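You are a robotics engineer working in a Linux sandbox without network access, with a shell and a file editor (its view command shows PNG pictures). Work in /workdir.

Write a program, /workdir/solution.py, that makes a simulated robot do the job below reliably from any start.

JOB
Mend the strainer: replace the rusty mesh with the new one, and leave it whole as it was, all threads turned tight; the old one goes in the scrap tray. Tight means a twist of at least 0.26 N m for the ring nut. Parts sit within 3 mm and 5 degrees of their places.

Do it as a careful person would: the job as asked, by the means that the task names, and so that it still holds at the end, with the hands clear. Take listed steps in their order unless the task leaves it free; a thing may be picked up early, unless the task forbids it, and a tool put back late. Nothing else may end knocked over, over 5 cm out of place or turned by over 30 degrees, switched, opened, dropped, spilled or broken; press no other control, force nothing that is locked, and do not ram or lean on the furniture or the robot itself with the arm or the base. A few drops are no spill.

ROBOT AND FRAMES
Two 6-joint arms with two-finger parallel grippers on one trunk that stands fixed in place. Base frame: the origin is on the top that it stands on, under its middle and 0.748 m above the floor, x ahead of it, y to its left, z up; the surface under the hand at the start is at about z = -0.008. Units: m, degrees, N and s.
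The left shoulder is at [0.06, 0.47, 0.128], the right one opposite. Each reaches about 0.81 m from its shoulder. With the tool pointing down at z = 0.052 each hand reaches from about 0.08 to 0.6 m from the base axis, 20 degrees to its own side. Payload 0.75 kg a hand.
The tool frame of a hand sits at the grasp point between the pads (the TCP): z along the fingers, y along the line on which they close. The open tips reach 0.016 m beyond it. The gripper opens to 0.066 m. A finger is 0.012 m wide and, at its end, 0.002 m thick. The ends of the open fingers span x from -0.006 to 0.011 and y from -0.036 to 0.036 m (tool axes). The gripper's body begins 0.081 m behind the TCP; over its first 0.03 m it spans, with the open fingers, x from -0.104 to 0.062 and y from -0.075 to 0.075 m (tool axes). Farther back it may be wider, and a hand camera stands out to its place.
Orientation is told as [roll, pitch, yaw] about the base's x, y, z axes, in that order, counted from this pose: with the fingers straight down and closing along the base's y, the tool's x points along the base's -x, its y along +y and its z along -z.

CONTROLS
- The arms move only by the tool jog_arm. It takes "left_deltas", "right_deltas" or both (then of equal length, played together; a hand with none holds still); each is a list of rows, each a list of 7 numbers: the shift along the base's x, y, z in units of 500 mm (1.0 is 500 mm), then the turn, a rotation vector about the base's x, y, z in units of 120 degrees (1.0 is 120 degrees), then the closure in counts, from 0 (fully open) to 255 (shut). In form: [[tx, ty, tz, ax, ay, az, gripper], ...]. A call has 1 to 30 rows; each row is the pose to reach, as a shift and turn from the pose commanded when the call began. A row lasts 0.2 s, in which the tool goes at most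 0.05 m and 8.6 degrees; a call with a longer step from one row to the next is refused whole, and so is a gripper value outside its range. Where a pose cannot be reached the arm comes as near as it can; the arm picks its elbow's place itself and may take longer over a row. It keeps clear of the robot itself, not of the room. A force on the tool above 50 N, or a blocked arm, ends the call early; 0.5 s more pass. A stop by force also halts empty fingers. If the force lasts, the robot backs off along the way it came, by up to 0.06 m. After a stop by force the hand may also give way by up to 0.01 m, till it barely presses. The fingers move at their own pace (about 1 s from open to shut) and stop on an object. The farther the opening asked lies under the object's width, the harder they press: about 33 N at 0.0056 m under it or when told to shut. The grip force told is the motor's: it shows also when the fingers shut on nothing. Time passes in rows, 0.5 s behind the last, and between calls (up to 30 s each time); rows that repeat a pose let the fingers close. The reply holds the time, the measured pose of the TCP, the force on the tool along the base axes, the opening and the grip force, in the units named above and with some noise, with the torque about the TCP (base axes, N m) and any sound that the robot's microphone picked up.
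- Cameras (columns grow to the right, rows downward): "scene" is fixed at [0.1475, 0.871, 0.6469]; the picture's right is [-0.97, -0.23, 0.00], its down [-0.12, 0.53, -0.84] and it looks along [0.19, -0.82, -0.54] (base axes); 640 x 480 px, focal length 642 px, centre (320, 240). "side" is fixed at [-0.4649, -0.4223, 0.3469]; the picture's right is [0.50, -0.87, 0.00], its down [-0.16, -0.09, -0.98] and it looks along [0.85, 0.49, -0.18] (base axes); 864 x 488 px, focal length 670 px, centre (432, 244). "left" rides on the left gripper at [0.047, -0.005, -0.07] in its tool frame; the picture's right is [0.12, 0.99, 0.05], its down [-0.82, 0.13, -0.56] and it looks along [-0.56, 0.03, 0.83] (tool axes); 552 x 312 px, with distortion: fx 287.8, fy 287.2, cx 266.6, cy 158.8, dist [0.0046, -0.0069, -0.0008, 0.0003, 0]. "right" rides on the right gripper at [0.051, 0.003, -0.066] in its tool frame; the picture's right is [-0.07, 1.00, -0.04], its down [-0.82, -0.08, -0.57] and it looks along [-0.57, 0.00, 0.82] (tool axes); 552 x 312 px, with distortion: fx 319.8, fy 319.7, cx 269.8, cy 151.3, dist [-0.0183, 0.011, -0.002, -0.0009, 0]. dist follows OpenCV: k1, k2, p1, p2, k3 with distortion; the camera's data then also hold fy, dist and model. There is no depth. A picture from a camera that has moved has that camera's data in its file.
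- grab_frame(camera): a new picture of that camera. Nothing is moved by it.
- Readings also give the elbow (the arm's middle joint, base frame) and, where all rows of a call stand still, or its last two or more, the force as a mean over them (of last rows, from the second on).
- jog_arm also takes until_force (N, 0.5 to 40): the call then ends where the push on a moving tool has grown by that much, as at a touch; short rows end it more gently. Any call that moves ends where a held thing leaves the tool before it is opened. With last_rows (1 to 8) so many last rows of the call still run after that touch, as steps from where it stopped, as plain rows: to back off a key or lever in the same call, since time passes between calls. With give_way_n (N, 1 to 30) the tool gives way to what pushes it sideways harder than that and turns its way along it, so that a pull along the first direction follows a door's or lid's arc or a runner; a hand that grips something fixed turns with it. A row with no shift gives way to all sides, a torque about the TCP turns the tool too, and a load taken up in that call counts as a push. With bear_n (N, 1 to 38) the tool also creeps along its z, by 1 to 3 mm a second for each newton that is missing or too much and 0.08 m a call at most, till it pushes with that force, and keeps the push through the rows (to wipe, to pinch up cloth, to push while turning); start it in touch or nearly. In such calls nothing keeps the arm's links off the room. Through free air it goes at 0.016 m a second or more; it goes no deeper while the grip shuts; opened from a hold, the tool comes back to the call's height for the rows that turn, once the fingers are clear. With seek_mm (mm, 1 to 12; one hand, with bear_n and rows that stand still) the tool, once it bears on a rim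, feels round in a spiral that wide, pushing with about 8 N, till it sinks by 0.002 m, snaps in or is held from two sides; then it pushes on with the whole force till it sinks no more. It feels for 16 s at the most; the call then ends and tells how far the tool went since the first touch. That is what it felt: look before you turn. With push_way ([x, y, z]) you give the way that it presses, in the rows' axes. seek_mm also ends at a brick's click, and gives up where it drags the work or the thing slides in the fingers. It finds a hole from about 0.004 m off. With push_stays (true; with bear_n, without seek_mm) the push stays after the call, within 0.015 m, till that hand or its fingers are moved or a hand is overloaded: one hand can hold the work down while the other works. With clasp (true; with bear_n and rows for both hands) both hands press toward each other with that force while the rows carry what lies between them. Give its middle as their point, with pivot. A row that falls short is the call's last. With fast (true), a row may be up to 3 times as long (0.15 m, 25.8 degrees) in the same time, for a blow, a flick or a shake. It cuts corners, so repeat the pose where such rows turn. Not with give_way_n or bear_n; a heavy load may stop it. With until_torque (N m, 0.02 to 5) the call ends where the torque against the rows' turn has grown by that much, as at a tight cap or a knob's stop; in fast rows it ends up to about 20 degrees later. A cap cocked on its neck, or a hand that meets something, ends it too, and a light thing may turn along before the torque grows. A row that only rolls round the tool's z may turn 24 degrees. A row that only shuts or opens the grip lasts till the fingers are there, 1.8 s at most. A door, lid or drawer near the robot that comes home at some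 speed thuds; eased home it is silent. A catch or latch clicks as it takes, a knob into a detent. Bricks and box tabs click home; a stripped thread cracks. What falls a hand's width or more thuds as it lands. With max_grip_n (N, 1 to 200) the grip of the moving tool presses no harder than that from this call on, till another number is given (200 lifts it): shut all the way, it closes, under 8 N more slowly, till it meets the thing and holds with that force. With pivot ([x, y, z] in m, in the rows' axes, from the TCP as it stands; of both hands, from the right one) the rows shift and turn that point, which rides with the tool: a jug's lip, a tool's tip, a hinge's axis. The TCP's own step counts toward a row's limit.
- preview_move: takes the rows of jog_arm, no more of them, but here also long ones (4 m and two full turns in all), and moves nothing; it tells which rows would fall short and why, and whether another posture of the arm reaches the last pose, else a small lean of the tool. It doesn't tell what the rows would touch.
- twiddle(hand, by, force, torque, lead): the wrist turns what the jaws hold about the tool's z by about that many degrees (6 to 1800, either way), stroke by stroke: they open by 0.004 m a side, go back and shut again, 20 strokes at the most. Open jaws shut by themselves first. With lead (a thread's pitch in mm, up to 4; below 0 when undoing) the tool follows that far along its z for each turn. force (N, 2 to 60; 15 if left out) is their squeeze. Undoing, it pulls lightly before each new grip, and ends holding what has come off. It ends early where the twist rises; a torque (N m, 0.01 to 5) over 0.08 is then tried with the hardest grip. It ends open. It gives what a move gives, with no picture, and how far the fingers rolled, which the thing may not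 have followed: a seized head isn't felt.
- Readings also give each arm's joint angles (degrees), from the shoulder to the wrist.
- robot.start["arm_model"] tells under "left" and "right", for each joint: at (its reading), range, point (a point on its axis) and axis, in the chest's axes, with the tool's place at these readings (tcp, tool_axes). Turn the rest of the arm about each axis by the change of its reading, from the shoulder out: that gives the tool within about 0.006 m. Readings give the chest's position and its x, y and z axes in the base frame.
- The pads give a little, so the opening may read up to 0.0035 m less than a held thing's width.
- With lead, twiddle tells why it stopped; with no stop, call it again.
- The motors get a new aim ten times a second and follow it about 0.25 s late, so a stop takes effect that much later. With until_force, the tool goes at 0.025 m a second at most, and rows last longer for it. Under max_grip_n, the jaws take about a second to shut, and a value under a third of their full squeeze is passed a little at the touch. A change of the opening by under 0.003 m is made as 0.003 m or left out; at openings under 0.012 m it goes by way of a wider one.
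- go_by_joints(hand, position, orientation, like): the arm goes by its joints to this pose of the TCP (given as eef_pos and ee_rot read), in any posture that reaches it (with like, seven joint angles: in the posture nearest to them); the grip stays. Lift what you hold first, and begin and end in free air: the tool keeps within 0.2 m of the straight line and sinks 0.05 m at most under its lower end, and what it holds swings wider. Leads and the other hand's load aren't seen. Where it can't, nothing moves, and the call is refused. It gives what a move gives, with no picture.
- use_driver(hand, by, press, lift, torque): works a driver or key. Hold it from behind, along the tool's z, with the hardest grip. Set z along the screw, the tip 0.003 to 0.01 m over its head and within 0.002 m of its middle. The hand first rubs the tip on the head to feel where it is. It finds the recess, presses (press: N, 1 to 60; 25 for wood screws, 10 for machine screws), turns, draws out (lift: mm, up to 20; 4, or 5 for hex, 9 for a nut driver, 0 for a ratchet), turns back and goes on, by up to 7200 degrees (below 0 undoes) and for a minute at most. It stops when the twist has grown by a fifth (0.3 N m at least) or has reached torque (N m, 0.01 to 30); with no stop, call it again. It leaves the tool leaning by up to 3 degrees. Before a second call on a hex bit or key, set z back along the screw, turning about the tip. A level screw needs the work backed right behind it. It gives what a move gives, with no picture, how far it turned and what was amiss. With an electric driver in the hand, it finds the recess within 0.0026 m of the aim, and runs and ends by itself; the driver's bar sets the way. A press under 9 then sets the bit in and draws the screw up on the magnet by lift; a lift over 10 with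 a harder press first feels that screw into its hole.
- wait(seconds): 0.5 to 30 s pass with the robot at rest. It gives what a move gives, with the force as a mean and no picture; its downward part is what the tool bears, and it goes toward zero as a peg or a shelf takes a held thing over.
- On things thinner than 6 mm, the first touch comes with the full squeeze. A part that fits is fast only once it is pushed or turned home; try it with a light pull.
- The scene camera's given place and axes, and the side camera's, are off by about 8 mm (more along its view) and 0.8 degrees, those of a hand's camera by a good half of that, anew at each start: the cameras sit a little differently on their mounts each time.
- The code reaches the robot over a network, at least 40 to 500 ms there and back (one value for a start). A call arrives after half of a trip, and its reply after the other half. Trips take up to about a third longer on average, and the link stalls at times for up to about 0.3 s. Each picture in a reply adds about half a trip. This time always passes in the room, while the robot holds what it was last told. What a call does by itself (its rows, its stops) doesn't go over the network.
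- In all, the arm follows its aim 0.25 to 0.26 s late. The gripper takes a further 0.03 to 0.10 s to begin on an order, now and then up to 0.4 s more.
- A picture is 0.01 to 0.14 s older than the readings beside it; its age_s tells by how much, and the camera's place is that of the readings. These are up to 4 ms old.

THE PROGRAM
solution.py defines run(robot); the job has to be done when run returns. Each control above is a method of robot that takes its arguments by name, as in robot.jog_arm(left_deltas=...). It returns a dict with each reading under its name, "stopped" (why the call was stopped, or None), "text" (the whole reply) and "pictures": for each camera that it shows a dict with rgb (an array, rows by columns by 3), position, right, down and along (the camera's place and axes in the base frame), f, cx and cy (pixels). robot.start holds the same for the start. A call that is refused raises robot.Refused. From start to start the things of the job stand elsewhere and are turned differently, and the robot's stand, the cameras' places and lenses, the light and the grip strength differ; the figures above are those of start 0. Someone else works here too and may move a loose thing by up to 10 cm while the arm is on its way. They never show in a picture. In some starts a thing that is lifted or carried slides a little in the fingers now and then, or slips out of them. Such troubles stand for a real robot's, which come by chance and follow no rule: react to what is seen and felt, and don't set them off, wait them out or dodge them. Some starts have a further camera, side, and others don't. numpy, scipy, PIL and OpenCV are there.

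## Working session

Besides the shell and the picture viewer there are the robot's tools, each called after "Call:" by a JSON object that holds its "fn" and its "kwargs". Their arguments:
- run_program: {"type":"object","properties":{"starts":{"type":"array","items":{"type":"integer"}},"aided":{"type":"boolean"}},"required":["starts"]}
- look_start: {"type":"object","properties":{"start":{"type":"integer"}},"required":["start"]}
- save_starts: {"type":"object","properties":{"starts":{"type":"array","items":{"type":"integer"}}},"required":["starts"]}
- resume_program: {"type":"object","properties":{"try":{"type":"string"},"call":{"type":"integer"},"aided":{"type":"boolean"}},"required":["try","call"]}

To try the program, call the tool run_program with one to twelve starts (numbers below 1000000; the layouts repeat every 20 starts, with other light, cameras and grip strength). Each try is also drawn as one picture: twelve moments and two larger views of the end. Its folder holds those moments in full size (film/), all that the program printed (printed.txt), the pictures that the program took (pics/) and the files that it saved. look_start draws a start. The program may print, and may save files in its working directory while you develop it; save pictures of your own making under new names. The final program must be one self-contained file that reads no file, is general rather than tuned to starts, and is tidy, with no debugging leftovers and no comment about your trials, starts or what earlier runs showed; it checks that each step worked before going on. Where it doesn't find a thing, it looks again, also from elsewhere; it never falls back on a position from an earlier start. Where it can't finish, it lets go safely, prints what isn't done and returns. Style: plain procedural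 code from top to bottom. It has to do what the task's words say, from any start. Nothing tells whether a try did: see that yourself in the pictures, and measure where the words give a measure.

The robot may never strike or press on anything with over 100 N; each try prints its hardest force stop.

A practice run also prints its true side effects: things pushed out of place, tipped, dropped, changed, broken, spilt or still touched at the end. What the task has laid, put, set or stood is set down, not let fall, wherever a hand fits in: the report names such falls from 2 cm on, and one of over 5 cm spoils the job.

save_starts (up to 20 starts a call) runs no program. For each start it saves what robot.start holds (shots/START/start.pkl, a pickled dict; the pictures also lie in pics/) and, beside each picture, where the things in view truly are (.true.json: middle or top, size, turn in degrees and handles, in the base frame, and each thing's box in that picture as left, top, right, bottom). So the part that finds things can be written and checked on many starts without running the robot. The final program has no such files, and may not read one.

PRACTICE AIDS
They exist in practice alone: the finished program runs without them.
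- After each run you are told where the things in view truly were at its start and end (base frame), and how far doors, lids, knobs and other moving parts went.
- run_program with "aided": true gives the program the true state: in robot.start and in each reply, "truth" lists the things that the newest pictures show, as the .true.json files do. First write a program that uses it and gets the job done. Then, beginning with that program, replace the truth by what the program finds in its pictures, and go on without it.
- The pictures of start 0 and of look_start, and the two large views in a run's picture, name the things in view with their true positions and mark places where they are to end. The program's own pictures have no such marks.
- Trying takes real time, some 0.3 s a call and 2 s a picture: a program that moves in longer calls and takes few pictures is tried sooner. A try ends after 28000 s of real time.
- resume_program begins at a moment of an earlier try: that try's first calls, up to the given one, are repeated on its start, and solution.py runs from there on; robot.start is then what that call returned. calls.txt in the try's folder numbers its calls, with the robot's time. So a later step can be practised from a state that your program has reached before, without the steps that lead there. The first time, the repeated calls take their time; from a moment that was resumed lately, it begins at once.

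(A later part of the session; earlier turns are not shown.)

Call:
{"fn": "run_program", "kwargs": {"starts": [406,6115,6100,6212,6007,6003,6105,6308,6318,6114,6201,6012], "aided": true}}

```text
start 406: the program ran to its end; ended at 780 s after 633 calls; force stops 0; side effects: none; picture: runs/062_start406/film.png
truly, at the start (base frame, m): new mesh middle [0.178, -0.024, 0.031], turned -104.0 degrees; swirl plug middle [0.236, 0.073, 0.107], turned -76.0 degrees; strainer bowl middle [0.236, 0.073, 0.101], turned -76.0 degrees; ring nut middle [0.236, 0.073, 0.06], turned -76.0 degrees; drain knob middle [0.236, 0.073, 0.145], turned -76.0 degrees; rusty mesh middle [0.236, 0.073, 0.077], turned -76.0 degrees; scrap top [0.267, -0.151, 0.007], turned 50.0 degrees; scrap tray middle [0.267, -0.151, 0.014], turned 50.0 degrees; strainer head middle [0.236, 0.073, 0.033], turned -76.0 degrees; strainer board middle [0.292, 0.062, -0.001], turned -90.0 degrees; strainer leaflet middle [0.592, 0.289, 0.128], turned -93.0 degrees; teal t-shirt middle [0.58, -0.11, 0.027], its own corners (two of the hem, then the upper outer ends) [[0.659, -0.105, -0.003], [0.587, -0.114, -0.003], [0.53, -0.012, -0.004], [0.636, -0.186, -0.004]], the middle of its top edge [0.496, -0.088, 0.0], 20% lying open
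truly, at the end (base frame, m): new mesh middle [0.229, 0.081, 0.077], turned -115.0 degrees; swirl plug middle [0.229, 0.08, 0.107], turned -87.0 degrees; strainer bowl middle [0.229, 0.081, 0.101], turned -68.0 degrees; ring nut middle [0.229, 0.081, 0.06], turned -33.0 degrees; drain knob middle [0.229, 0.081, 0.145], turned -68.0 degrees; rusty mesh middle [0.27, -0.143, 0.035], turned 150.0 degrees; scrap top [0.267, -0.15, 0.007], turned 50.0 degrees; scrap tray middle [0.267, -0.15, 0.014], turned 50.0 degrees; strainer head middle [0.229, 0.081, 0.033], turned -84.0 degrees; strainer board middle [0.292, 0.063, -0.001], turned -90.0 degrees; folded teal t-shirt middle [0.546, -0.394, 0.03], turned 91.0 degrees; folded teal t-shirt middle [0.544, -0.389, 0.009], turned 90.0 degrees; strainer leaflet middle [0.592, 0.289, 0.128], turned -93.0 degrees; linen tray middle [0.546, -0.391, 0.001], turned 90.0 degrees
 steps 11 t 779.7 L 121 M 512

start 6115: the program ran to its end; ended at 786 s after 655 calls; force stops 1, the hardest at 120 N; side effects: wf head was pushed out of place; picture: runs/062_start6115/film.png
truly, at the start (base frame, m): new mesh middle [0.097, -0.242, 0.033], turned -20.0 degrees; swirl plug middle [0.169, -0.026, 0.11], turned -98.0 degrees; strainer bowl middle [0.169, -0.026, 0.103], turned -98.0 degrees; ring nut middle [0.169, -0.026, 0.062], turned -98.0 degrees; drain knob middle [0.169, -0.026, 0.147], turned -98.0 degrees; rusty mesh middle [0.169, -0.026, 0.079], turned -98.0 degrees; scrap top [0.278, -0.201, 0.01], turned 101.0 degrees; folded teal t-shirt middle [0.414, -0.525, 0.033], turned 82.0 degrees; teal t-shirt middle [0.492, -0.249, 0.03], its own corners (two of the hem, then the upper outer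 ends) [[0.571, -0.256, -0.001], [0.498, -0.254, -0.001], [0.457, -0.145, -0.001], [0.535, -0.333, -0.001]], the middle of its top edge [0.412, -0.214, 0.003], 20% lying open; scrap tray middle [0.278, -0.201, 0.017], turned 101.0 degrees; folded teal t-shirt middle [0.413, -0.519, 0.012], turned 81.0 degrees; linen tray middle [0.414, -0.522, 0.004], turned 82.0 degrees; strainer leaflet middle [0.554, 0.178, 0.13], turned -100.0 degrees; strainer board middle [0.233, -0.035, 0.002], turned -98.0 degrees
truly, at the end (base frame, m): new mesh middle [0.096, 0.014, 0.029], turned -153.0 degrees; swirl plug middle [0.113, -0.012, 0.029], turned 92.0 degrees; strainer bowl middle [0.106, -0.003, 0.031], turned 33.0 degrees; ring nut middle [0.091, 0.022, 0.033], turned 30.0 degrees; drain knob middle [0.13, -0.04, 0.029], turned 33.0 degrees; rusty mesh middle [0.274, -0.204, 0.037], turned 138.0 degrees; scrap top [0.278, -0.201, 0.01], turned 101.0 degrees; scrap tray middle [0.278, -0.201, 0.017], turned 101.0 degrees; strainer head middle [0.086, -0.153, 0.036], turned -87.0 degrees; folded teal t-shirt middle [0.414, -0.525, 0.033], turned 82.0 degrees; teal t-shirt middle [0.492, -0.249, 0.03], its own corners (two of the hem, then the upper outer ends) [[0.571, -0.256, -0.001], [0.498, -0.254, -0.001], [0.457, -0.145, -0.001], [0.535, -0.333, -0.001]], the middle of its top edge [0.412, -0.214, 0.003], 20% lying open; folded teal t-shirt middle [0.413, -0.519, 0.012], turned 81.0 degrees; linen tray middle [0.414, -0.522, 0.004], turned 82.0 degrees; strainer board middle [0.233, -0.035, 0.002], turned -98.0 degrees; strainer leaflet middle [0.554, 0.178, 0.13], turned -100.0 degrees
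Trouble: the right arm was stopped: stopped in row 2 (right hand): the force on the tool passed its limit at 120 N (the readings are from after the stop); the commanded pose is now the measured one.
Trouble: the strainer is nowhere to be seen.
Trouble: the strainer is nowhere to be seen.
Trouble: the strainer is nowhere to be seen.
Trouble: the strainer is nowhere to be seen.
Trouble: the strainer is nowhere to be seen.
Not done: fit the bowl.
Not done: tighten the ring nut. steps 10 t 786.2 L 178 M 471

start 6100: the program ran to its end; ended at 783 s after 669 calls; force stops 0; side effects: none; picture: runs/062_start6100/film.png
truly, at the start (base frame, m): new mesh middle [0.179, -0.057, 0.028], turned 170.0 degrees; swirl plug middle [0.251, 0.028, 0.104], turned -91.0 degrees; strainer bowl middle [0.251, 0.028, 0.098], turned -91.0 degrees; ring nut middle [0.251, 0.028, 0.057], turned -91.0 degrees; drain knob middle [0.251, 0.028, 0.142], turned -91.0 degrees; rusty mesh middle [0.251, 0.028, 0.074], turned -91.0 degrees; scrap top [0.351, -0.157, 0.004], turned 83.0 degrees; scrap tray middle [0.351, -0.157, 0.011], turned 83.0 degrees; strainer head middle [0.251, 0.028, 0.03], turned -91.0 degrees; strainer board middle [0.312, 0.033, -0.004], turned -95.0 degrees; teal t-shirt middle [0.581, -0.167, 0.024], its own corners (two of the hem, then the upper outer ends) [[0.66, -0.171, -0.006], [0.587, -0.172, -0.006], [0.541, -0.065, -0.007], [0.628, -0.249, -0.007]], the middle of its top edge [0.499, -0.137, -0.003], 20% lying open; folded teal t-shirt middle [0.517, -0.446, 0.028], turned 85.0 degrees; strainer leaflet middle [0.627, 0.222, 0.125], turned -100.0 degrees; folded teal t-shirt middle [0.516, -0.441, 0.006], turned 84.0 degrees
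truly, at the end (base frame, m): new mesh middle [0.251, 0.047, 0.074], turned 96.0 degrees; swirl plug middle [0.251, 0.046, 0.105], turned -93.0 degrees; strainer bowl middle [0.25, 0.046, 0.098], turned 91.0 degrees; ring nut middle [0.25, 0.046, 0.057], turned 180.0 degrees; drain knob middle [0.25, 0.046, 0.142], turned 91.0 degrees; rusty mesh middle [0.345, -0.152, 0.032], turned 134.0 degrees; scrap top [0.351, -0.156, 0.004], turned 83.0 degrees; scrap tray middle [0.351, -0.156, 0.011], turned 83.0 degrees; strainer head middle [0.25, 0.046, 0.03], turned -90.0 degrees; strainer board middle [0.312, 0.034, -0.004], turned -96.0 degrees; folded teal t-shirt middle [0.517, -0.446, 0.028], turned 85.0 degrees; folded teal t-shirt middle [0.516, -0.441, 0.006], turned 84.0 degrees; linen tray middle [0.517, -0.443, -0.002], turned 85.0 degrees
 steps 11 t 783.4 L 124 M 545

start 6212: the program ran to its end; ended at 1179 s after 949 calls; force stops 0; side effects: none; picture: runs/062_start6212/film.png
truly, at the start (base frame, m): new mesh middle [0.016, -0.095, 0.009], turned -97.0 degrees; swirl plug middle [0.158, 0.03, 0.109], turned -101.0 degrees; strainer bowl middle [0.158, 0.03, 0.103], turned -101.0 degrees; ring nut middle [0.158, 0.03, 0.062], turned -101.0 degrees; drain knob middle [0.158, 0.03, 0.146], turned -101.0 degrees; rusty mesh middle [0.158, 0.03, 0.079], turned -101.0 degrees; scrap top [0.233, -0.163, 0.009], turned 79.0 degrees; scrap tray middle [0.233, -0.163, 0.016], turned 79.0 degrees; strainer leaflet middle [0.553, 0.122, 0.13], turned -101.0 degrees; teal t-shirt middle [0.471, -0.208, 0.029], its own corners (two of the hem, then the upper outer ends) [[0.549, -0.218, -0.001], [0.477, -0.213, -0.002], [0.441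, -0.102, -0.002], [0.51, -0.294, -0.002]], the middle of its top edge [0.392, -0.17, 0.002], 20% lying open; strainer board middle [0.222, 0.017, 0.001], turned -101.0 degrees; strainer head middle [0.158, 0.03, 0.035], turned -101.0 degrees; folded teal t-shirt middle [0.381, -0.48, 0.032], turned 80.0 degrees; folded teal t-shirt middle [0.381, -0.474, 0.011], turned 78.0 degrees; linen tray middle [0.381, -0.477, 0.003], turned 79.0 degrees
truly, at the end (base frame, m): new mesh middle [0.163, 0.039, 0.079], turned 85.0 degrees; swirl plug middle [0.163, 0.038, 0.109], turned -91.0 degrees; strainer bowl middle [0.163, 0.038, 0.103], turned -97.0 degrees; ring nut middle [0.163, 0.039, 0.061], turned -60.0 degrees; drain knob middle [0.163, 0.038, 0.146], turned -98.0 degrees; rusty mesh middle [0.232, -0.161, 0.037], turned 153.0 degrees; scrap top [0.234, -0.162, 0.009], turned 79.0 degrees; scrap tray middle [0.234, -0.162, 0.016], turned 79.0 degrees; folded teal t-shirt middle [0.381, -0.48, 0.032], turned 80.0 degrees; folded teal t-shirt middle [0.381, -0.474, 0.011], turned 78.0 degrees; linen tray middle [0.381, -0.477, 0.003], turned 79.0 degrees; teal t-shirt middle [0.471, -0.208, 0.029], its own corners (two of the hem, then the upper outer ends) [[0.549, -0.218, -0.001], [0.477, -0.213, -0.002], [0.441, -0.102, -0.002], [0.51, -0.294, -0.002]], the middle of its top edge [0.392, -0.17, 0.002], 20% lying open; strainer head middle [0.163, 0.039, 0.035], turned -101.0 degrees; strainer board middle [0.223, 0.018, 0.001], turned -101.0 degrees; strainer leaflet middle [0.553, 0.122, 0.13], turned -101.0 degrees
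 steps 11 t 1179.3 L 164 M 785

start 6007: the program ran to its end; ended at 2046 s after 1587 calls; force stops 0; side effects: none; picture: runs/062_start6007/film.png
truly, at the start (base frame, m): new mesh middle [0.131, -0.065, 0.033], turned -40.0 degrees; swirl plug middle [0.205, 0.088, 0.11], turned -102.0 degrees; strainer bowl middle [0.205, 0.088, 0.103], turned -102.0 degrees; ring nut middle [0.205, 0.088, 0.062], turned -102.0 degrees; drain knob middle [0.205, 0.088, 0.147], turned -102.0 degrees; rusty mesh middle [0.205, 0.088, 0.079], turned -102.0 degrees; scrap top [0.311, -0.107, 0.01], turned 92.0 degrees; scrap tray middle [0.311, -0.107, 0.017], turned 92.0 degrees; strainer head middle [0.205, 0.088, 0.036], turned -102.0 degrees; strainer board middle [0.259, 0.076, 0.002], turned -91.0 degrees; teal t-shirt middle [0.544, -0.102, 0.03], its own corners (two of the hem, then the upper outer ends) [[0.623, -0.098, -0.001], [0.551, -0.105, -0.001], [0.496, -0.003, -0.001], [0.598, -0.179, -0.001]], the middle of its top edge [0.46, -0.078, 0.003], 20% lying open; strainer leaflet middle [0.534, 0.332, 0.13], turned -91.0 degrees
truly, at the end (base frame, m): new mesh middle [0.198, 0.097, 0.079], turned -97.0 degrees; swirl plug middle [0.198, 0.096, 0.11], turned -126.0 degrees; strainer bowl middle [0.198, 0.097, 0.103], turned -129.0 degrees; ring nut middle [0.198, 0.096, 0.063], turned -12.0 degrees; drain knob middle [0.198, 0.097, 0.147], turned -129.0 degrees; rusty mesh middle [0.308, -0.104, 0.037], turned 148.0 degrees; scrap top [0.311, -0.107, 0.01], turned 92.0 degrees; strainer head middle [0.198, 0.096, 0.036], turned -128.0 degrees; scrap tray middle [0.311, -0.107, 0.017], turned 92.0 degrees; strainer board middle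 [0.259, 0.076, 0.002], turned -91.0 degrees; strainer leaflet middle [0.534, 0.332, 0.13], turned -91.0 degrees; folded teal t-shirt middle [0.504, -0.385, 0.033], turned 90.0 degrees; folded teal t-shirt middle [0.503, -0.38, 0.012], turned 89.0 degrees; linen tray middle [0.504, -0.382, 0.004], turned 89.0 degrees
Trouble: the head turns along with the ring nut.
Trouble: the head turns along with the ring nut.
Trouble: the head turns along with the ring nut.
Trouble: the head turns along with the ring nut.
Trouble: the head turns along with the ring nut.
Trouble: the head turns along with the ring nut.
Not done: tighten the ring nut. steps 11 t 2045.6 L 334 M 1247

start 6003: the program ran to its end; ended at 796 s after 685 calls; force stops 0; side effects: none; picture: runs/062_start6003/film.png
truly, at the start (base frame, m): new mesh middle [0.17, 0.067, 0.029], turned 51.0 degrees; swirl plug middle [0.259, 0.061, 0.105], turned -91.0 degrees; strainer bowl middle [0.259, 0.061, 0.099], turned -91.0 degrees; ring nut middle [0.259, 0.061, 0.057], turned -91.0 degrees; drain knob middle [0.259, 0.061, 0.142], turned -91.0 degrees; rusty mesh middle [0.259, 0.061, 0.075], turned -91.0 degrees; scrap top [0.374, -0.094, 0.005], turned -16.0 degrees; strainer head middle [0.259, 0.061, 0.031], turned -91.0 degrees; scrap tray middle [0.374, -0.094, 0.012], turned -16.0 degrees; strainer board middle [0.316, 0.061, -0.003], turned -85.0 degrees; strainer leaflet middle [0.59, 0.322, 0.126], turned -78.0 degrees; teal t-shirt middle [0.617, -0.088, 0.025], its own corners (two of the hem, then the upper outer ends) [[0.696, -0.076, -0.006], [0.625, -0.091, -0.006], [0.56, 0.006, -0.006], [0.679, -0.16, -0.006]], the middle of its top edge [0.532, -0.072,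 -0.002], 20% lying open
truly, at the end (base frame, m): new mesh middle [0.261, 0.071, 0.075], turned 101.0 degrees; swirl plug middle [0.26, 0.071, 0.105], turned -94.0 degrees; strainer bowl middle [0.261, 0.072, 0.099], turned -86.0 degrees; ring nut middle [0.261, 0.072, 0.057], turned -22.0 degrees; drain knob middle [0.261, 0.072, 0.142], turned -86.0 degrees; rusty mesh middle [0.372, -0.091, 0.033], turned 140.0 degrees; scrap top [0.374, -0.093, 0.005], turned -16.0 degrees; strainer head middle [0.261, 0.072, 0.031], turned -87.0 degrees; scrap tray middle [0.374, -0.093, 0.012], turned -16.0 degrees; strainer board middle [0.317, 0.062, -0.003], turned -85.0 degrees; strainer leaflet middle [0.59, 0.322, 0.126], turned -78.0 degrees
 steps 11 t 795.8 L 130 M 555

start 6105: the program ran to its end; ended at 1122 s after 688 calls; force stops 0; side effects: none; picture: runs/062_start6105/film.png
truly, at the start (base frame, m): new mesh middle [0.122, -0.185, 0.028], turned 155.0 degrees; swirl plug middle [0.2, 0.042, 0.105], turned -102.0 degrees; strainer bowl middle [0.2, 0.042, 0.098], turned -102.0 degrees; ring nut middle [0.2, 0.042, 0.057], turned -102.0 degrees; drain knob middle [0.2, 0.042, 0.142], turned -102.0 degrees; rusty mesh middle [0.2, 0.042, 0.074], turned -102.0 degrees; scrap top [0.28, -0.145, 0.005], turned 17.0 degrees; strainer head middle [0.2, 0.042, 0.031], turned -102.0 degrees; scrap tray middle [0.28, -0.145, 0.012], turned 17.0 degrees; strainer board middle [0.263, 0.028, -0.003], turned -102.0 degrees; teal t-shirt middle [0.506, -0.204, 0.025], its own corners (two of the hem, then the upper outer ends) [[0.585, -0.217, -0.006], [0.512, -0.209, -0.006], [0.479, -0.097, -0.006], [0.543, -0.291, -0.006]], the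 middle of its top edge [0.429, -0.164, -0.002], 20% lying open; strainer leaflet middle [0.584, 0.165, 0.125], turned -106.0 degrees; folded teal t-shirt middle [0.41, -0.473, 0.028], turned 78.0 degrees; folded teal t-shirt middle [0.409, -0.468, 0.007], turned 77.0 degrees; linen tray middle [0.41, -0.47, -0.001], turned 78.0 degrees
truly, at the end (base frame, m): new mesh middle [0.191, 0.053, 0.074], turned 54.0 degrees; swirl plug middle [0.191, 0.053, 0.105], turned -112.0 degrees; strainer bowl middle [0.192, 0.053, 0.098], turned -112.0 degrees; ring nut middle [0.192, 0.053, 0.057], turned -54.0 degrees; drain knob middle [0.192, 0.053, 0.142], turned -112.0 degrees; rusty mesh middle [0.277, -0.137, 0.032], turned 164.0 degrees; scrap top [0.278, -0.141, 0.005], turned 17.0 degrees; scrap tray middle [0.278, -0.141, 0.012], turned 17.0 degrees; folded teal t-shirt middle [0.41, -0.473, 0.028], turned 78.0 degrees; folded teal t-shirt middle [0.409, -0.468, 0.007], turned 77.0 degrees; linen tray middle [0.41, -0.47, -0.001], turned 78.0 degrees; strainer head middle [0.192, 0.053, 0.031], turned -110.0 degrees; teal t-shirt middle [0.506, -0.204, 0.025], its own corners (two of the hem, then the upper outer ends) [[0.585, -0.217, -0.006], [0.512, -0.209, -0.006], [0.479, -0.097, -0.006], [0.543, -0.291, -0.006]], the middle of its top edge [0.429, -0.164, -0.002], 20% lying open; strainer board middle [0.262, 0.031, -0.003], turned -102.0 degrees; strainer leaflet middle [0.584, 0.165, 0.125], turned -106.0 degrees
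 steps 11 t 1122.2 L 131 M 557

start 6308: the program ran to its end; ended at 947 s after 710 calls; force stops 0; side effects: none; picture: runs/062_start6308/film.png
truly, at the start (base frame, m): new mesh middle [0.106, -0.172, 0.03], turned 66.0 degrees; swirl plug middle [0.171, -0.037, 0.107], turned -83.0 degrees; strainer bowl middle [0.171, -0.037, 0.1], turned -83.0 degrees; ring nut middle [0.171, -0.037, 0.059], turned -83.0 degrees; drain knob middle [0.171, -0.037, 0.144], turned -83.0 degrees; rusty mesh middle [0.171, -0.037, 0.076], turned -83.0 degrees; scrap top [0.24, -0.212, 0.007], turned -80.0 degrees; scrap tray middle [0.24, -0.212, 0.014], turned -80.0 degrees; strainer leaflet middle [0.511, 0.221, 0.127], turned -88.0 degrees; teal t-shirt middle [0.541, -0.16, 0.027], its own corners (two of the hem, then the upper outer ends) [[0.619, -0.147, -0.004], [0.548, -0.163, -0.004], [0.481, -0.068, -0.004], [0.604, -0.231, -0.004]], the middle of its top edge [0.455, -0.147, 0.0], 20% lying open; folded teal t-shirt middle [0.536, -0.446, 0.03], turned 97.0 degrees; strainer head middle [0.171, -0.037, 0.033], turned -83.0 degrees; folded teal t-shirt middle [0.534, -0.441, 0.009], turned 96.0 degrees; linen tray middle [0.536, -0.443, 0.001], turned 96.0 degrees; strainer board middle [0.236, -0.02, -0.001], turned -84.0 degrees
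truly, at the end (base frame, m): new mesh middle [0.176, -0.053, 0.076], turned -23.0 degrees; swirl plug middle [0.176, -0.053, 0.107], turned -95.0 degrees; strainer bowl middle [0.177, -0.053, 0.1], turned -96.0 degrees; ring nut middle [0.177, -0.053, 0.059], turned -42.0 degrees; drain knob middle [0.177, -0.053, 0.144], turned -96.0 degrees; rusty mesh middle [0.237, -0.212, 0.034], turned 145.0 degrees; scrap top [0.24, -0.213, 0.007], turned -80.0 degrees; scrap tray middle [0.24, -0.213, 0.014], turned -80.0 degrees; strainer leaflet middle [0.511, 0.221, 0.127], turned -88.0 degrees; strainer head middle [0.177, -0.053, 0.033], turned -95.0 degrees; strainer board middle [0.236, -0.02, -0.001], turned -83.0 degrees; folded teal t-shirt middle [0.536, -0.446, 0.03], turned 97.0 degrees; folded teal t-shirt middle [0.534, -0.441, 0.009], turned 96.0 degrees; linen tray middle [0.536, -0.443, 0.001], turned 96.0 degrees; teal t-shirt middle [0.541, -0.16, 0.027], its own corners (two of the hem, then the upper outer ends) [[0.619, -0.147, -0.004], [0.548, -0.163, -0.004], [0.481, -0.068, -0.004], [0.604, -0.231, -0.004]], the middle of its top edge [0.455, -0.147, 0.0], 20% lying open
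 steps 11 t 946.5 L 127 M 583

start 6318: the program ran to its end; ended at 845 s after 687 calls; force stops 0; side effects: none; picture: runs/062_start6318/film.png
truly, at the start (base frame, m): new mesh middle [0.184, -0.182, 0.028], turned -75.0 degrees; swirl plug middle [0.217, 0.047, 0.104], turned -85.0 degrees; strainer bowl middle [0.217, 0.047, 0.098], turned -85.0 degrees; ring nut middle [0.217, 0.047, 0.057], turned -85.0 degrees; drain knob middle [0.217, 0.047, 0.141], turned -85.0 degrees; rusty mesh middle [0.217, 0.047, 0.074], turned -85.0 degrees; scrap top [0.336, -0.107, 0.004], turned -130.0 degrees; strainer head middle [0.217, 0.047, 0.03], turned -85.0 degrees; strainer board middle [0.273, 0.041, -0.004], turned -87.0 degrees; scrap tray middle [0.336, -0.107, 0.011], turned -130.0 degrees; strainer leaflet middle [0.544, 0.291, 0.125], turned -86.0 degrees; teal t-shirt middle [0.568, -0.12, 0.024], its own corners (two of the hem, then the upper outer ends) [[0.646, -0.112, -0.006], [0.575, -0.123, -0.007], [0.514, -0.024, -0.007], [0.626, -0.194, -0.007]], the middle of its top edge [0.483, -0.101, -0.003], 20% lying open
truly, at the end (base frame, m): new mesh middle [0.224, 0.067, 0.074], turned -129.0 degrees; swirl plug middle [0.225, 0.067, 0.104], turned -77.0 degrees; strainer bowl middle [0.225, 0.067, 0.098], turned -73.0 degrees; ring nut middle [0.224, 0.067, 0.057], turned -18.0 degrees; drain knob middle [0.225, 0.067, 0.141], turned -73.0 degrees; rusty mesh middle [0.338, -0.102, 0.032], turned 141.0 degrees; scrap top [0.336, -0.106, 0.004], turned -130.0 degrees; strainer head middle [0.224, 0.067, 0.03], turned -74.0 degrees; scrap tray middle [0.336, -0.106, 0.011], turned -130.0 degrees; strainer leaflet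 middle [0.544, 0.291, 0.125], turned -86.0 degrees; strainer board middle [0.273, 0.042, -0.004], turned -87.0 degrees; folded teal t-shirt middle [0.544, -0.405, 0.027], turned 93.0 degrees; folded teal t-shirt middle [0.542, -0.4, 0.006], turned 92.0 degrees; linen tray middle [0.543, -0.402, -0.002], turned 93.0 degrees
 steps 11 t 845.2 L 132 M 555

start 6114: the program ran to its end; ended at 1102 s after 690 calls; force stops 0; side effects: none; picture: runs/062_start6114/film.png
truly, at the start (base frame, m): new mesh middle [0.189, -0.121, 0.029], turned -48.0 degrees; swirl plug middle [0.288, -0.043, 0.105], turned -100.0 degrees; strainer bowl middle [0.288, -0.043, 0.099], turned -100.0 degrees; ring nut middle [0.288, -0.043, 0.058], turned -100.0 degrees; drain knob middle [0.288, -0.043, 0.143], turned -100.0 degrees; rusty mesh middle [0.288, -0.043, 0.075], turned -100.0 degrees; scrap top [0.384, -0.211, 0.005], turned 159.0 degrees; scrap tray middle [0.384, -0.211, 0.012], turned 159.0 degrees; strainer head middle [0.288, -0.043, 0.031], turned -100.0 degrees; strainer board middle [0.343, -0.019, -0.003], turned -93.0 degrees; teal t-shirt middle [0.619, -0.21, 0.025], its own corners (two of the hem, then the upper outer ends) [[0.698, -0.21, -0.005], [0.626, -0.214, -0.005], [0.576, -0.109, -0.006], [0.669, -0.29, -0.006]], the middle of its top edge [0.537, -0.182, -0.002], 20% lying open
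truly, at the end (base frame, m): new mesh middle [0.275, -0.057, 0.075], turned -17.0 degrees; swirl plug middle [0.275, -0.057, 0.106], turned -95.0 degrees; strainer bowl middle [0.276, -0.057, 0.099], turned -19.0 degrees; ring nut middle [0.276, -0.057, 0.058], turned 16.0 degrees; drain knob middle [0.276, -0.057, 0.143], turned -19.0 degrees; rusty mesh middle [0.384, -0.212, 0.033], turned 52.0 degrees; scrap top [0.383, -0.212, 0.005], turned 159.0 degrees; scrap tray middle [0.383, -0.212, 0.012], turned 159.0 degrees; strainer head middle [0.276, -0.057, 0.031], turned -95.0 degrees; strainer board middle [0.342, -0.02, -0.003], turned -93.0 degrees
 steps 11 t 1102.0 L 124 M 566

start 6201: the program ran to its end; ended at 1114 s after 748 calls; force stops 0; side effects: none; picture: runs/062_start6201/film.png
truly, at the start (base frame, m): new mesh middle [0.253, -0.095, 0.035], turned 156.0 degrees; swirl plug middle [0.211, 0.106, 0.112], turned -94.0 degrees; strainer bowl middle [0.211, 0.106, 0.105], turned -94.0 degrees; ring nut middle [0.211, 0.106, 0.064], turned -94.0 degrees; drain knob middle [0.211, 0.106, 0.149], turned -94.0 degrees; rusty mesh middle [0.211, 0.106, 0.081], turned -94.0 degrees; scrap top [0.361, -0.063, 0.012], turned 101.0 degrees; scrap tray middle [0.361, -0.063, 0.019], turned 101.0 degrees; strainer head middle [0.211, 0.106, 0.038], turned -94.0 degrees; strainer board middle [0.282, 0.099, 0.004], turned -79.0 degrees; strainer leaflet middle [0.529, 0.331, 0.132], turned -85.0 degrees; teal t-shirt middle [0.598, -0.015, 0.032], its own corners (two of the hem, then the upper outer ends) [[0.674, 0.005, 0.001], [0.605, -0.017, 0.001], [0.53, 0.072, 0.001], [0.667, -0.08, 0.001]], the middle of its top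 edge [0.511, -0.009, 0.005], 20% lying open
truly, at the end (base frame, m): new mesh middle [0.217, 0.118, 0.081], turned -148.0 degrees; swirl plug middle [0.217, 0.118, 0.112], turned -90.0 degrees; strainer bowl middle [0.217, 0.118, 0.105], turned -88.0 degrees; ring nut middle [0.217, 0.118, 0.064], turned -23.0 degrees; drain knob middle [0.217, 0.118, 0.149], turned -88.0 degrees; rusty mesh middle [0.36, -0.055, 0.039], turned 148.0 degrees; scrap top [0.361, -0.062, 0.012], turned 101.0 degrees; strainer head middle [0.217, 0.118, 0.038], turned -88.0 degrees; strainer board middle [0.282, 0.101, 0.004], turned -79.0 degrees; strainer leaflet middle [0.529, 0.331, 0.132], turned -85.0 degrees; scrap tray middle [0.361, -0.062, 0.019], turned 101.0 degrees
 steps 11 t 1113.5 L 134 M 614

start 6012: the program ran to its end; ended at 987 s after 797 calls; force stops 0; side effects: none; picture: runs/062_start6012/film.png
truly, at the start (base frame, m): new mesh middle [0.005, -0.092, 0.009], turned -98.0 degrees; swirl plug middle [0.158, 0.03, 0.109], turned -101.0 degrees; strainer bowl middle [0.158, 0.03, 0.103], turned -101.0 degrees; ring nut middle [0.158, 0.03, 0.062], turned -101.0 degrees; drain knob middle [0.158, 0.03, 0.146], turned -101.0 degrees; rusty mesh middle [0.158, 0.03, 0.079], turned -101.0 degrees; scrap top [0.233, -0.163, 0.009], turned 79.0 degrees; scrap tray middle [0.233, -0.163, 0.016], turned 79.0 degrees; strainer leaflet middle [0.553, 0.122, 0.13], turned -101.0 degrees; teal t-shirt middle [0.471, -0.208, 0.029], its own corners (two of the hem, then the upper outer ends) [[0.549, -0.218, -0.001], [0.477, -0.213, -0.002], [0.441, -0.102, -0.002], [0.51, -0.294, -0.002]], the middle of its top edge [0.392, -0.17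, 0.002], 20% lying open; strainer board middle [0.222, 0.017, 0.001], turned -101.0 degrees; strainer head middle [0.158, 0.03, 0.035], turned -101.0 degrees; folded teal t-shirt middle [0.381, -0.48, 0.032], turned 80.0 degrees; folded teal t-shirt middle [0.381, -0.474, 0.011], turned 78.0 degrees; linen tray middle [0.381, -0.477, 0.003], turned 79.0 degrees
truly, at the end (base frame, m): new mesh middle [0.151, 0.028, 0.079], turned 56.0 degrees; swirl plug middle [0.151, 0.028, 0.109], turned 117.0 degrees; strainer bowl middle [0.152, 0.028, 0.103], turned -123.0 degrees; ring nut middle [0.151, 0.028, 0.062], turned -33.0 degrees; drain knob middle [0.152, 0.028, 0.146], turned -121.0 degrees; rusty mesh middle [0.23, -0.168, 0.037], turned 153.0 degrees; scrap top [0.233, -0.162, 0.009], turned 79.0 degrees; scrap tray middle [0.233, -0.162, 0.016], turned 79.0 degrees; folded teal t-shirt middle [0.381, -0.48, 0.032], turned 80.0 degrees; folded teal t-shirt middle [0.381, -0.474, 0.011], turned 78.0 degrees; linen tray middle [0.381, -0.477, 0.003], turned 79.0 degrees; teal t-shirt middle [0.471, -0.208, 0.029], its own corners (two of the hem, then the upper outer ends) [[0.549, -0.218, -0.001], [0.477, -0.213, -0.002], [0.441, -0.102, -0.002], [0.51, -0.294, -0.002]], the middle of its top edge [0.392, -0.17, 0.002], 20% lying open; strainer head middle [0.151, 0.028, 0.035], turned -99.0 degrees; strainer board middle [0.222, 0.018, 0.001], turned -101.0 degrees; strainer leaflet middle [0.553, 0.122, 0.13], turned -101.0 degrees
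Trouble: the strainer is not where it was. steps 11 t 987.1 L 159 M 637
```

```bash
cd /workdir; ls; ls -d tries/* 2>/dev/null | tail -15; wc -l v3/*.py
```

```text
__pycache__
bw.py
c1.py
c10.py
c11.py
c12.py
c13.py
c14.py
c15.py
c16.py
c2.py
c3.py
c4.py
c5.py
c6.py
c7.py
c8.py
c9.py
cal.py
co.py
co2.py
co3.py
co4.py
dev
ed.py
fg.py
final_055.py
fo.py
ga.py
ga2.py
ga3.py
ga4.py
ga5.py
ga6.py
ga7.py
ga8.py
ga9.py
gz.py
gz2.py
gz3.py
hd.py
js.py
kb.py
kd.py
lint.py
lp.py
ly.py
ly2.py
ly3.py
ly4.py
mk.sh
mk2.sh
mk3.py
mont.py
ob.py
pics
pol.py
res.py
rg.py
rr.py
rs.py
runs
see.py
shots
sl.py
sl2.py
sl3.py
solution.py
st.py
start0
tab.py
tp.py
tr.py
tw.py
ty.py
v2
v3
v3_029
v3_033
v3_039
v3_042
v3_045
v3_048
v3_049
v3_052b
v3_055
v3_knoboff
xp
xp_det.py
xp_det2.py
  329 v3/a_motion.py
  342 v3/b_vision.py
   53 v3/c_shapes.py
  120 v3/d_room.py
   56 v3/dbg.py
  373 v3/e_find.py
  308 v3/f_handle.py
  382 v3/g_job.py
   25 v3/pre.py
 1988 total
```

```bash
cd /workdir; cat v3/g_job.py
```

```text
# ---------------------------------------------------------------- the ring nut

PITCH, RING_WIDTH, BOWL_WIDTH, STROKE = 2.0, 55, 38.5, 150
RING_LOOSE, RING_NEAR, RING_DEEP = 53.0, 47.2, 46.5
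MOUTH_RADIUS, MOUTH_HEIGHT = 15.9, 60
TIGHT, FIRM = 0.26, 0.42


def straddle(hand):
    """Lower the open hand over the knob; gives the height that it reads when its palm touches."""
    take_turn(hand)
    grip(hand, WIDE)
    find_head(hand)
    R = head_stance(hand, 180)
    come_over(hand, 180, R)
    hover(hand, 125, R, 1.5)
    hover(hand, 85, R, 0.9)
    if not feel(hand, S.head[hand] + 70 * UP, R, 5, 1.5):
        raise Trouble("the hand did not meet the knob")
    print("palm", place(hand) - S.head[hand])  # DBG
    return place(hand)[2]


def swivel(hand, angle, height):
    """Roll the wrist of the open hand to this angle, at this height round the bowl; gives the tool's upright axes."""
    glide(hand, np.r_[place(hand)[:2], height], posture(yaw_of(tool_axes(hand))))
    roll(hand, angle - wrist(hand))
    sight_head(watch(hand), (3, 3, 1.5, 0.5, 0.5, 6))
    return posture(yaw_of(tool_axes(hand)))


def ring_and_bowl(hand):
    """In the tool's axes: where the ring nut lies, and how far off its middle the bowl's mouth shows through the clear wall."""
    view, stack = watch(hand), {"ring": S.stack["ring"] - MOUTH_HEIGHT}
    ring = track(view, stack, S.head[hand] + MOUTH_HEIGHT * UP, np.eye(3), (1.5, 1.5, 1, 0.1, 0.1, 0.01)).origin
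    angles, steps = np.radians(np.arange(-66, 67, 2)), np.linspace(-2, 2, 81)
    ways = np.c_[np.cos(angles), np.sin(angles)]
    points = ring + (MOUTH_RADIUS + steps)[:, None] * (ways @ view.tool[:, :2].T * [1, 1, 0])[:, None]
    blue = view.picture["rgb"] @ np.float32([-0.35, 0, 1])
    fan = cv2.remap(blue, pixels_of(view, points).astype(np.float32), None, cv2.INTER_CUBIC, borderMode=cv2.BORDER_REPLICATE)
    edge, shift = steps[np.gradient(cv2.GaussianBlur(fan, (0, 0), sigmaX=6, sigmaY=1.5), axis=1).argmax(1)], np.zeros(2)
    for loss in ("soft_l1", "cauchy"):
        shift = least_squares(lambda x: ways @ x - edge, shift, loss=loss, f_scale=0.15).x
    return (view.tool.T @ (ring - view.tcp))[:2], shift


def grip_ring(hand, start, height):
    """Take hold of the ring nut at this height, with the wrist rolled to this angle."""
    for _ in range(3):
        R = swivel(hand, start, height + 7)
        hover(hand, height + 2 - floor(hand), R, 0.9)
        for _ in range(4):
            settle(hand, np.r_[S.head[hand][:2], height], R, 1.1, 0.6)
            rest(hand)
            if -0.8 < place(hand)[2] - height < 0.6 and norm((place(hand) - S.head[hand])[:2]) < 1.5:
                break
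        print("grip", place(hand) - np.r_[S.head[hand][:2], height], S.heading[hand] - S.first_heading)  # DBG
        if abs(grip(hand, RING_WIDTH - 7) - RING_WIDTH) < 3:
            return
        grip(hand, WIDE)
        height -= 0.7
    raise Trouble("the fingers miss the ring nut")


def centre_bowl(hand, palm):
    """Lightly pinch the loose bowl from two sides by turns until it shows in the nut's middle from both.
    The hand stands a little off the axis, so that rolling the wrist shifts the fingers finely."""
    centred = False
    for side in range(8):
        R = swivel(hand, 90 * (side % 2), palm + 14)
        settle(hand, np.r_[(S.head[hand] - 3 * R[:, 0])[:2], palm + 11], R, 0.6, 1)
        rest(hand)
        rec = []  # DBG
        for pinches in range(12):
            ring, bowl = ring_and_bowl(hand)
            rec.append('%.2f,%.2f(%.1f)' % (*bowl, ring[1]))  # DBG
            if centred and abs(bowl[1]) < 0.13:
                print("  pinch", *rec)  # DBG
                return
            centred = abs(bowl[1]) < 0.11
            if centred:
                break
            roll(hand, bearing([8, bowl[1] if pinches else -ring[1]]))
            grip(hand, BOWL_WIDTH)
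            grip(hand, BOWL_WIDTH + 8)
        grip(hand, WIDE)
        print("  pinch", *rec)  # DBG


def bear(hand, force):
    """Press on the strainer with this force, which keeps it from turning on the board."""
    for _ in range(8):
        if abs(force - support(hand)) > 3:
            roll(hand, 0, press=np.clip(force - support(hand), -12, 12))


def turn_ring(hand, angle, step, force):
    """One part of a stroke, in which the hand follows the thread and keeps its push; gives how far it turned."""
    rise, before = min(angle / 360 * PITCH, RING_LOOSE - S.stack["ring"]), wrist(hand)
    roll(hand, angle, step, rise, 0.6 * (force - support(hand)))
    if opening(hand) < RING_WIDTH - 4:
        raise Trouble("the fingers slipped off the ring nut")
    turned = wrist(hand) - before
    S.stack["ring"] = np.clip(S.stack["ring"] + turned / 360 * PITCH, RING_DEEP, RING_LOOSE)
    return turned


def leave_ring(hand):
    rest(hand)
    grip(hand, WIDE)


def crack_loose(hand):
    """Start the held ring nut turning back, slowly and pressing hard."""
    bear(hand, 25)
    for _ in range(4):
        turn_ring(hand, 6, 2, 25)
    if twist(hand) < -0.3:
        raise Trouble("the ring nut sticks")


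def unscrew():
    hand = S.worker
    palm, undone = straddle(hand), 0
    for _ in range(12):
        grip_ring(hand, -STROKE, palm + 3)
        if not undone:
            crack_loose(hand)
        bear(hand, 8)
        while wrist(hand) < STROKE - 5 and not fell_short():
            undone += turn_ring(hand, min(60, STROKE - wrist(hand)), 15, 8)
        leave_ring(hand)
        if undone > 1380:
            return
    raise Trouble("the ring nut does not come undone")


def slack():
    """How far the ring nut may still be turned quickly."""
    return (S.stack["ring"] - RING_NEAR) / PITCH * 360


def run_down(hand, palm):
    """Turn the ring nut down in long strokes to just short of its seat."""
    for _ in range(10):
        if slack() < 10:
            return
        grip_ring(hand, STROKE, palm + 3.5 + slack() / 300)
        bear(hand, 8)
        while slack() > 5 and wrist(hand) > 5 - STROKE and place(hand)[2] > palm + 1 and twist(hand) < TIGHT and not fell_short():
            turn_ring(hand, -min(45, wrist(hand) + STROKE, slack()), 15, 8)
        if twist(hand) > TIGHT:
            S.stack["ring"] = RING_NEAR
        leave_ring(hand)


def head_turn(hand):
    """How far the head has been turned clockwise on the board."""
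    return wrap(S.first_heading - S.heading[hand], 180)


def tighten(hand, palm):
    """Turn on in small steps until the twist is well above the one asked for; that margin shrinks while pads or head slip.
    The palm is kept off the knob, so that all the twist goes into the ring nut. Gives the nut's height where it last ran free."""
    idle, wanted, free = [0.05], FIRM, S.stack["ring"]
    for _ in range(8):
        grip_ring(hand, 30, palm + 3.4)
        if head_turn(hand) > 20:
            raise Trouble("the head turns along with the ring nut")
        bear(hand, 9)
        efforts = 0
        while wrist(hand) > -STROKE and place(hand)[2] > palm + 1 and efforts < 9 and not fell_short():
            turn_ring(hand, -1.8, 2, 10 + 1.5 * efforts)
            if twist(hand) < np.median(idle) + 0.1:
                idle.append(twist(hand))
                free = S.stack["ring"]
            elif twist(hand) > np.median(idle) + 0.18:
                efforts += 1
                nudge(hand, rows=3)
                print("tight", twist(hand), np.median(idle), wanted, place(hand)[2] - palm, support(hand), (RING_LOOSE - free) * 180)  # DBG
                if twist(hand) > np.median(idle) + wanted and place(hand)[2] > palm + 1:
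                    return free
                wanted = max(wanted - 0.012, TIGHT + 0.05)
        leave_ring(hand)
    raise Trouble("the ring nut does not get tight")


def screw():
    """The ring nut seats at its proper height only on a centred bowl; where it runs deeper, it is backed off for another go."""
    hand = S.worker
    palm = straddle(hand)
    run_down(hand, palm)
    for goes_left in reversed(range(5)):
        centre_bowl(hand, palm)
        if tighten(hand, palm) > RING_DEEP + 0.15 or not goes_left or head_turn(hand) > 10:
            break
        S.stack["ring"] = RING_DEEP
        crack_loose(hand)
        turn_ring(hand, -slack(), 15, 8)
        leave_ring(hand)
    leave_ring(hand)


# ---------------------------------------------------------------- the job

def begin(robot):
    S.robot, S.reply = robot, robot.start
    S.arm = {hand: arm_model(robot.start, hand) for hand in HANDS}
    S.lean = {hand: np.eye(3) for hand in HANDS}
    S.skew, S.closure, S.held = dict.fromkeys(HANDS, 0.0), dict.fromkeys(HANDS, 0), dict.fromkeys(HANDS)
    S.aim = {hand: forward(hand, read_joints(hand) + 0.67 * SAG)[:2] for hand in HANDS}
    S.strain = {hand: np.zeros(6) for hand in HANDS}
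    S.white = {hand: white_of(robot.start["pictures"][hand]) for hand in HANDS}
    S.mount, S.told_mount, S.head, S.heading, S.loose, S.last_seen = {}, {}, {}, {}, {}, {}
    S.tray, S.mirages, S.at_work, S.troubled = None, [], set(HANDS), False
    set_stage(WHOLE)
    for hand in HANDS:
        calibrate(hand, robot.start["pictures"][hand])


def survey():
    for hand in HANDS:
        take_turn(hand)
        find_head(hand)
        square_up(hand)
    S.worker = min(HANDS, key=lambda hand: stretch(hand, S.head[hand]))
    S.first_heading = S.heading[S.worker]
    find_tray("right")
    find_standing("right", "new mesh")


def open_up():
    """Undo the ring nut and set the bowl aside, with the nut and the knob on it."""
    hand = S.worker
    if S.stage == WHOLE:
        unscrew()
        spot = free_spot(hand, "bowl")
        lift_off(hand, "bowl")
        put_down(hand, spot)
    set_aside(hand)


def draw_plug():
    take_turn("left")
    if S.stage == PLUGGED:
        lift_off("left", "plug")


def free_old_mesh():
    """Take the old mesh off the head or, where it has come along with the plug, off that."""
    if S.held["right"] or "old mesh" in S.last_seen:
        return
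    hanging = S.held["left"].stack if S.held["left"] else {}
    hanging["mesh"] = SEATS["mesh"] - SEATS["plug"]
    take_turn("right")
    set_stage(BARE)
    if gauge(find_head("right"), "old mesh"):
        del hanging["mesh"]
        set_stage(MESHED)
        lift_off("right", "old mesh")
    elif S.held["left"]:
        hand_over("left", "old mesh")


def scrap():
    take_turn("right")
    for _ in range(5):
        find_tray("right")
        if S.held["right"]:
            put_down("right", S.tray)
        elif norm((middle_of("old mesh", find_part("right", "old mesh")) - S.tray)[:2]) < 45:
            return
        else:
            take("right", "old mesh")
    raise Trouble("the old mesh has not been seen in the tray")


def fit_part(name):
    """Put a part on the head and see that it sits there; if it sits badly, it is taken off again."""
    kind, hand = PARTS[name], fitter(name)
    take_turn(hand)
    if S.stage < kind.stage:
        if not can_seat(hand, name):
            set_aside(hand)
            take(hand, name, tilt_for(hand, S.head[hand] + carry_height(name) * UP))
        seat(hand, name)
    else:
        find_head(hand)
    if name == "bowl":
        S.stack["ring"] = RING_LOOSE
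    view = watch(hand)
    sight_head(view)
    sitting = gauge(view, name) or gauge(find_head(hand), name)
    if not sitting:
        set_stage(kind.stage - 1)
        S.last_seen[name] = S.head[hand]
        raise Trouble("the %s is not on the head" % name)
    if sitting[0] > (3.5 if name == "bowl" else 8) or sitting[1] > 9:
        lift_off(hand, name)
        raise Trouble("the %s sat badly" % name)


def press_plug():
    """Press on the plug's disc with both finger tips until plug and mesh are home."""
    hand = "left"
    find_head(hand)
    R = head_stance(hand, 150)
    for force in (26, 33, 40):
        come_over(hand, 140, R)
        hover(hand, SEATS["plug"] + PARTS["plug"].hold, R, 0.9)
        close_in(hand, "plug", S.head[hand] + SEATS["plug"] * UP, R)
        feel(hand, place(hand) - 15 * UP, tool_axes(hand), force)
        ease(hand)
        grip(hand, PARTS["plug"].gape)
        rise, slant = gauge(hover(hand, 145, R, 2), "plug") or (np.inf, np.inf)
        if rise < 2.4 and slant < 3:
            return
    if rise > 4 or slant > 5:
        raise Trouble("the plug does not go home")


def clear_hands():
    for hand in HANDS:
        set_aside(hand)
    take_turn(None)


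def recover():
    """After trouble: see what is still held, open the empty hands, rise clear of everything and finish standing a part up."""
    S.reply = S.robot.wait(seconds=1.5)
    for hand in HANDS:
        if S.held[hand] and opening(hand) < 5:
            lose(hand)
        if hand in S.at_work:
            ease(hand)
            if not S.held[hand]:
                grip(hand, WIDE)
            p, R = place(hand), tool_axes(hand)
            glide(hand, drawn_in(hand, np.r_[p[:2], max(p[2], safe_height(hand, p, p))], R), R, 10)
    for hand, held in dict(S.held).items():
        if held and (held.awry or hand != fitter(held.name)):
            set_aside(hand)


def attempt(step, *arguments):
    """Do a step, several times over if need be; tells whether it worked."""
    for _ in range(6):
        try:
            if S.troubled:
                recover()
            S.troubled = False
            step(*arguments)
            return True
        except (Trouble, S.robot.Refused) as trouble:
            print("Trouble: %s." % trouble)
            S.troubled = True
    return False


def run(robot):
    begin(robot)
    steps = [
        ("find the parts", survey),
        ("open the strainer", open_up),
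        ("draw the plug", draw_plug),
        ("take the old mesh out", free_old_mesh),
        ("put the old mesh in the tray", scrap),
        ("fit the new mesh", fit_part, "new mesh"),
        ("fit the plug", fit_part, "plug"),
        ("press the plug home", press_plug),
        ("fit the bowl", fit_part, "bowl"),
        ("tighten the ring nut", screw),
    ]
    stuck = False
    for text, step, *arguments in steps:
        if stuck or not attempt(step, *arguments):
            print("Not done: %s." % text)
            stuck = stuck or step is not scrap
    if not attempt(clear_hands):
        print("Not done: take the hands clear.")
```

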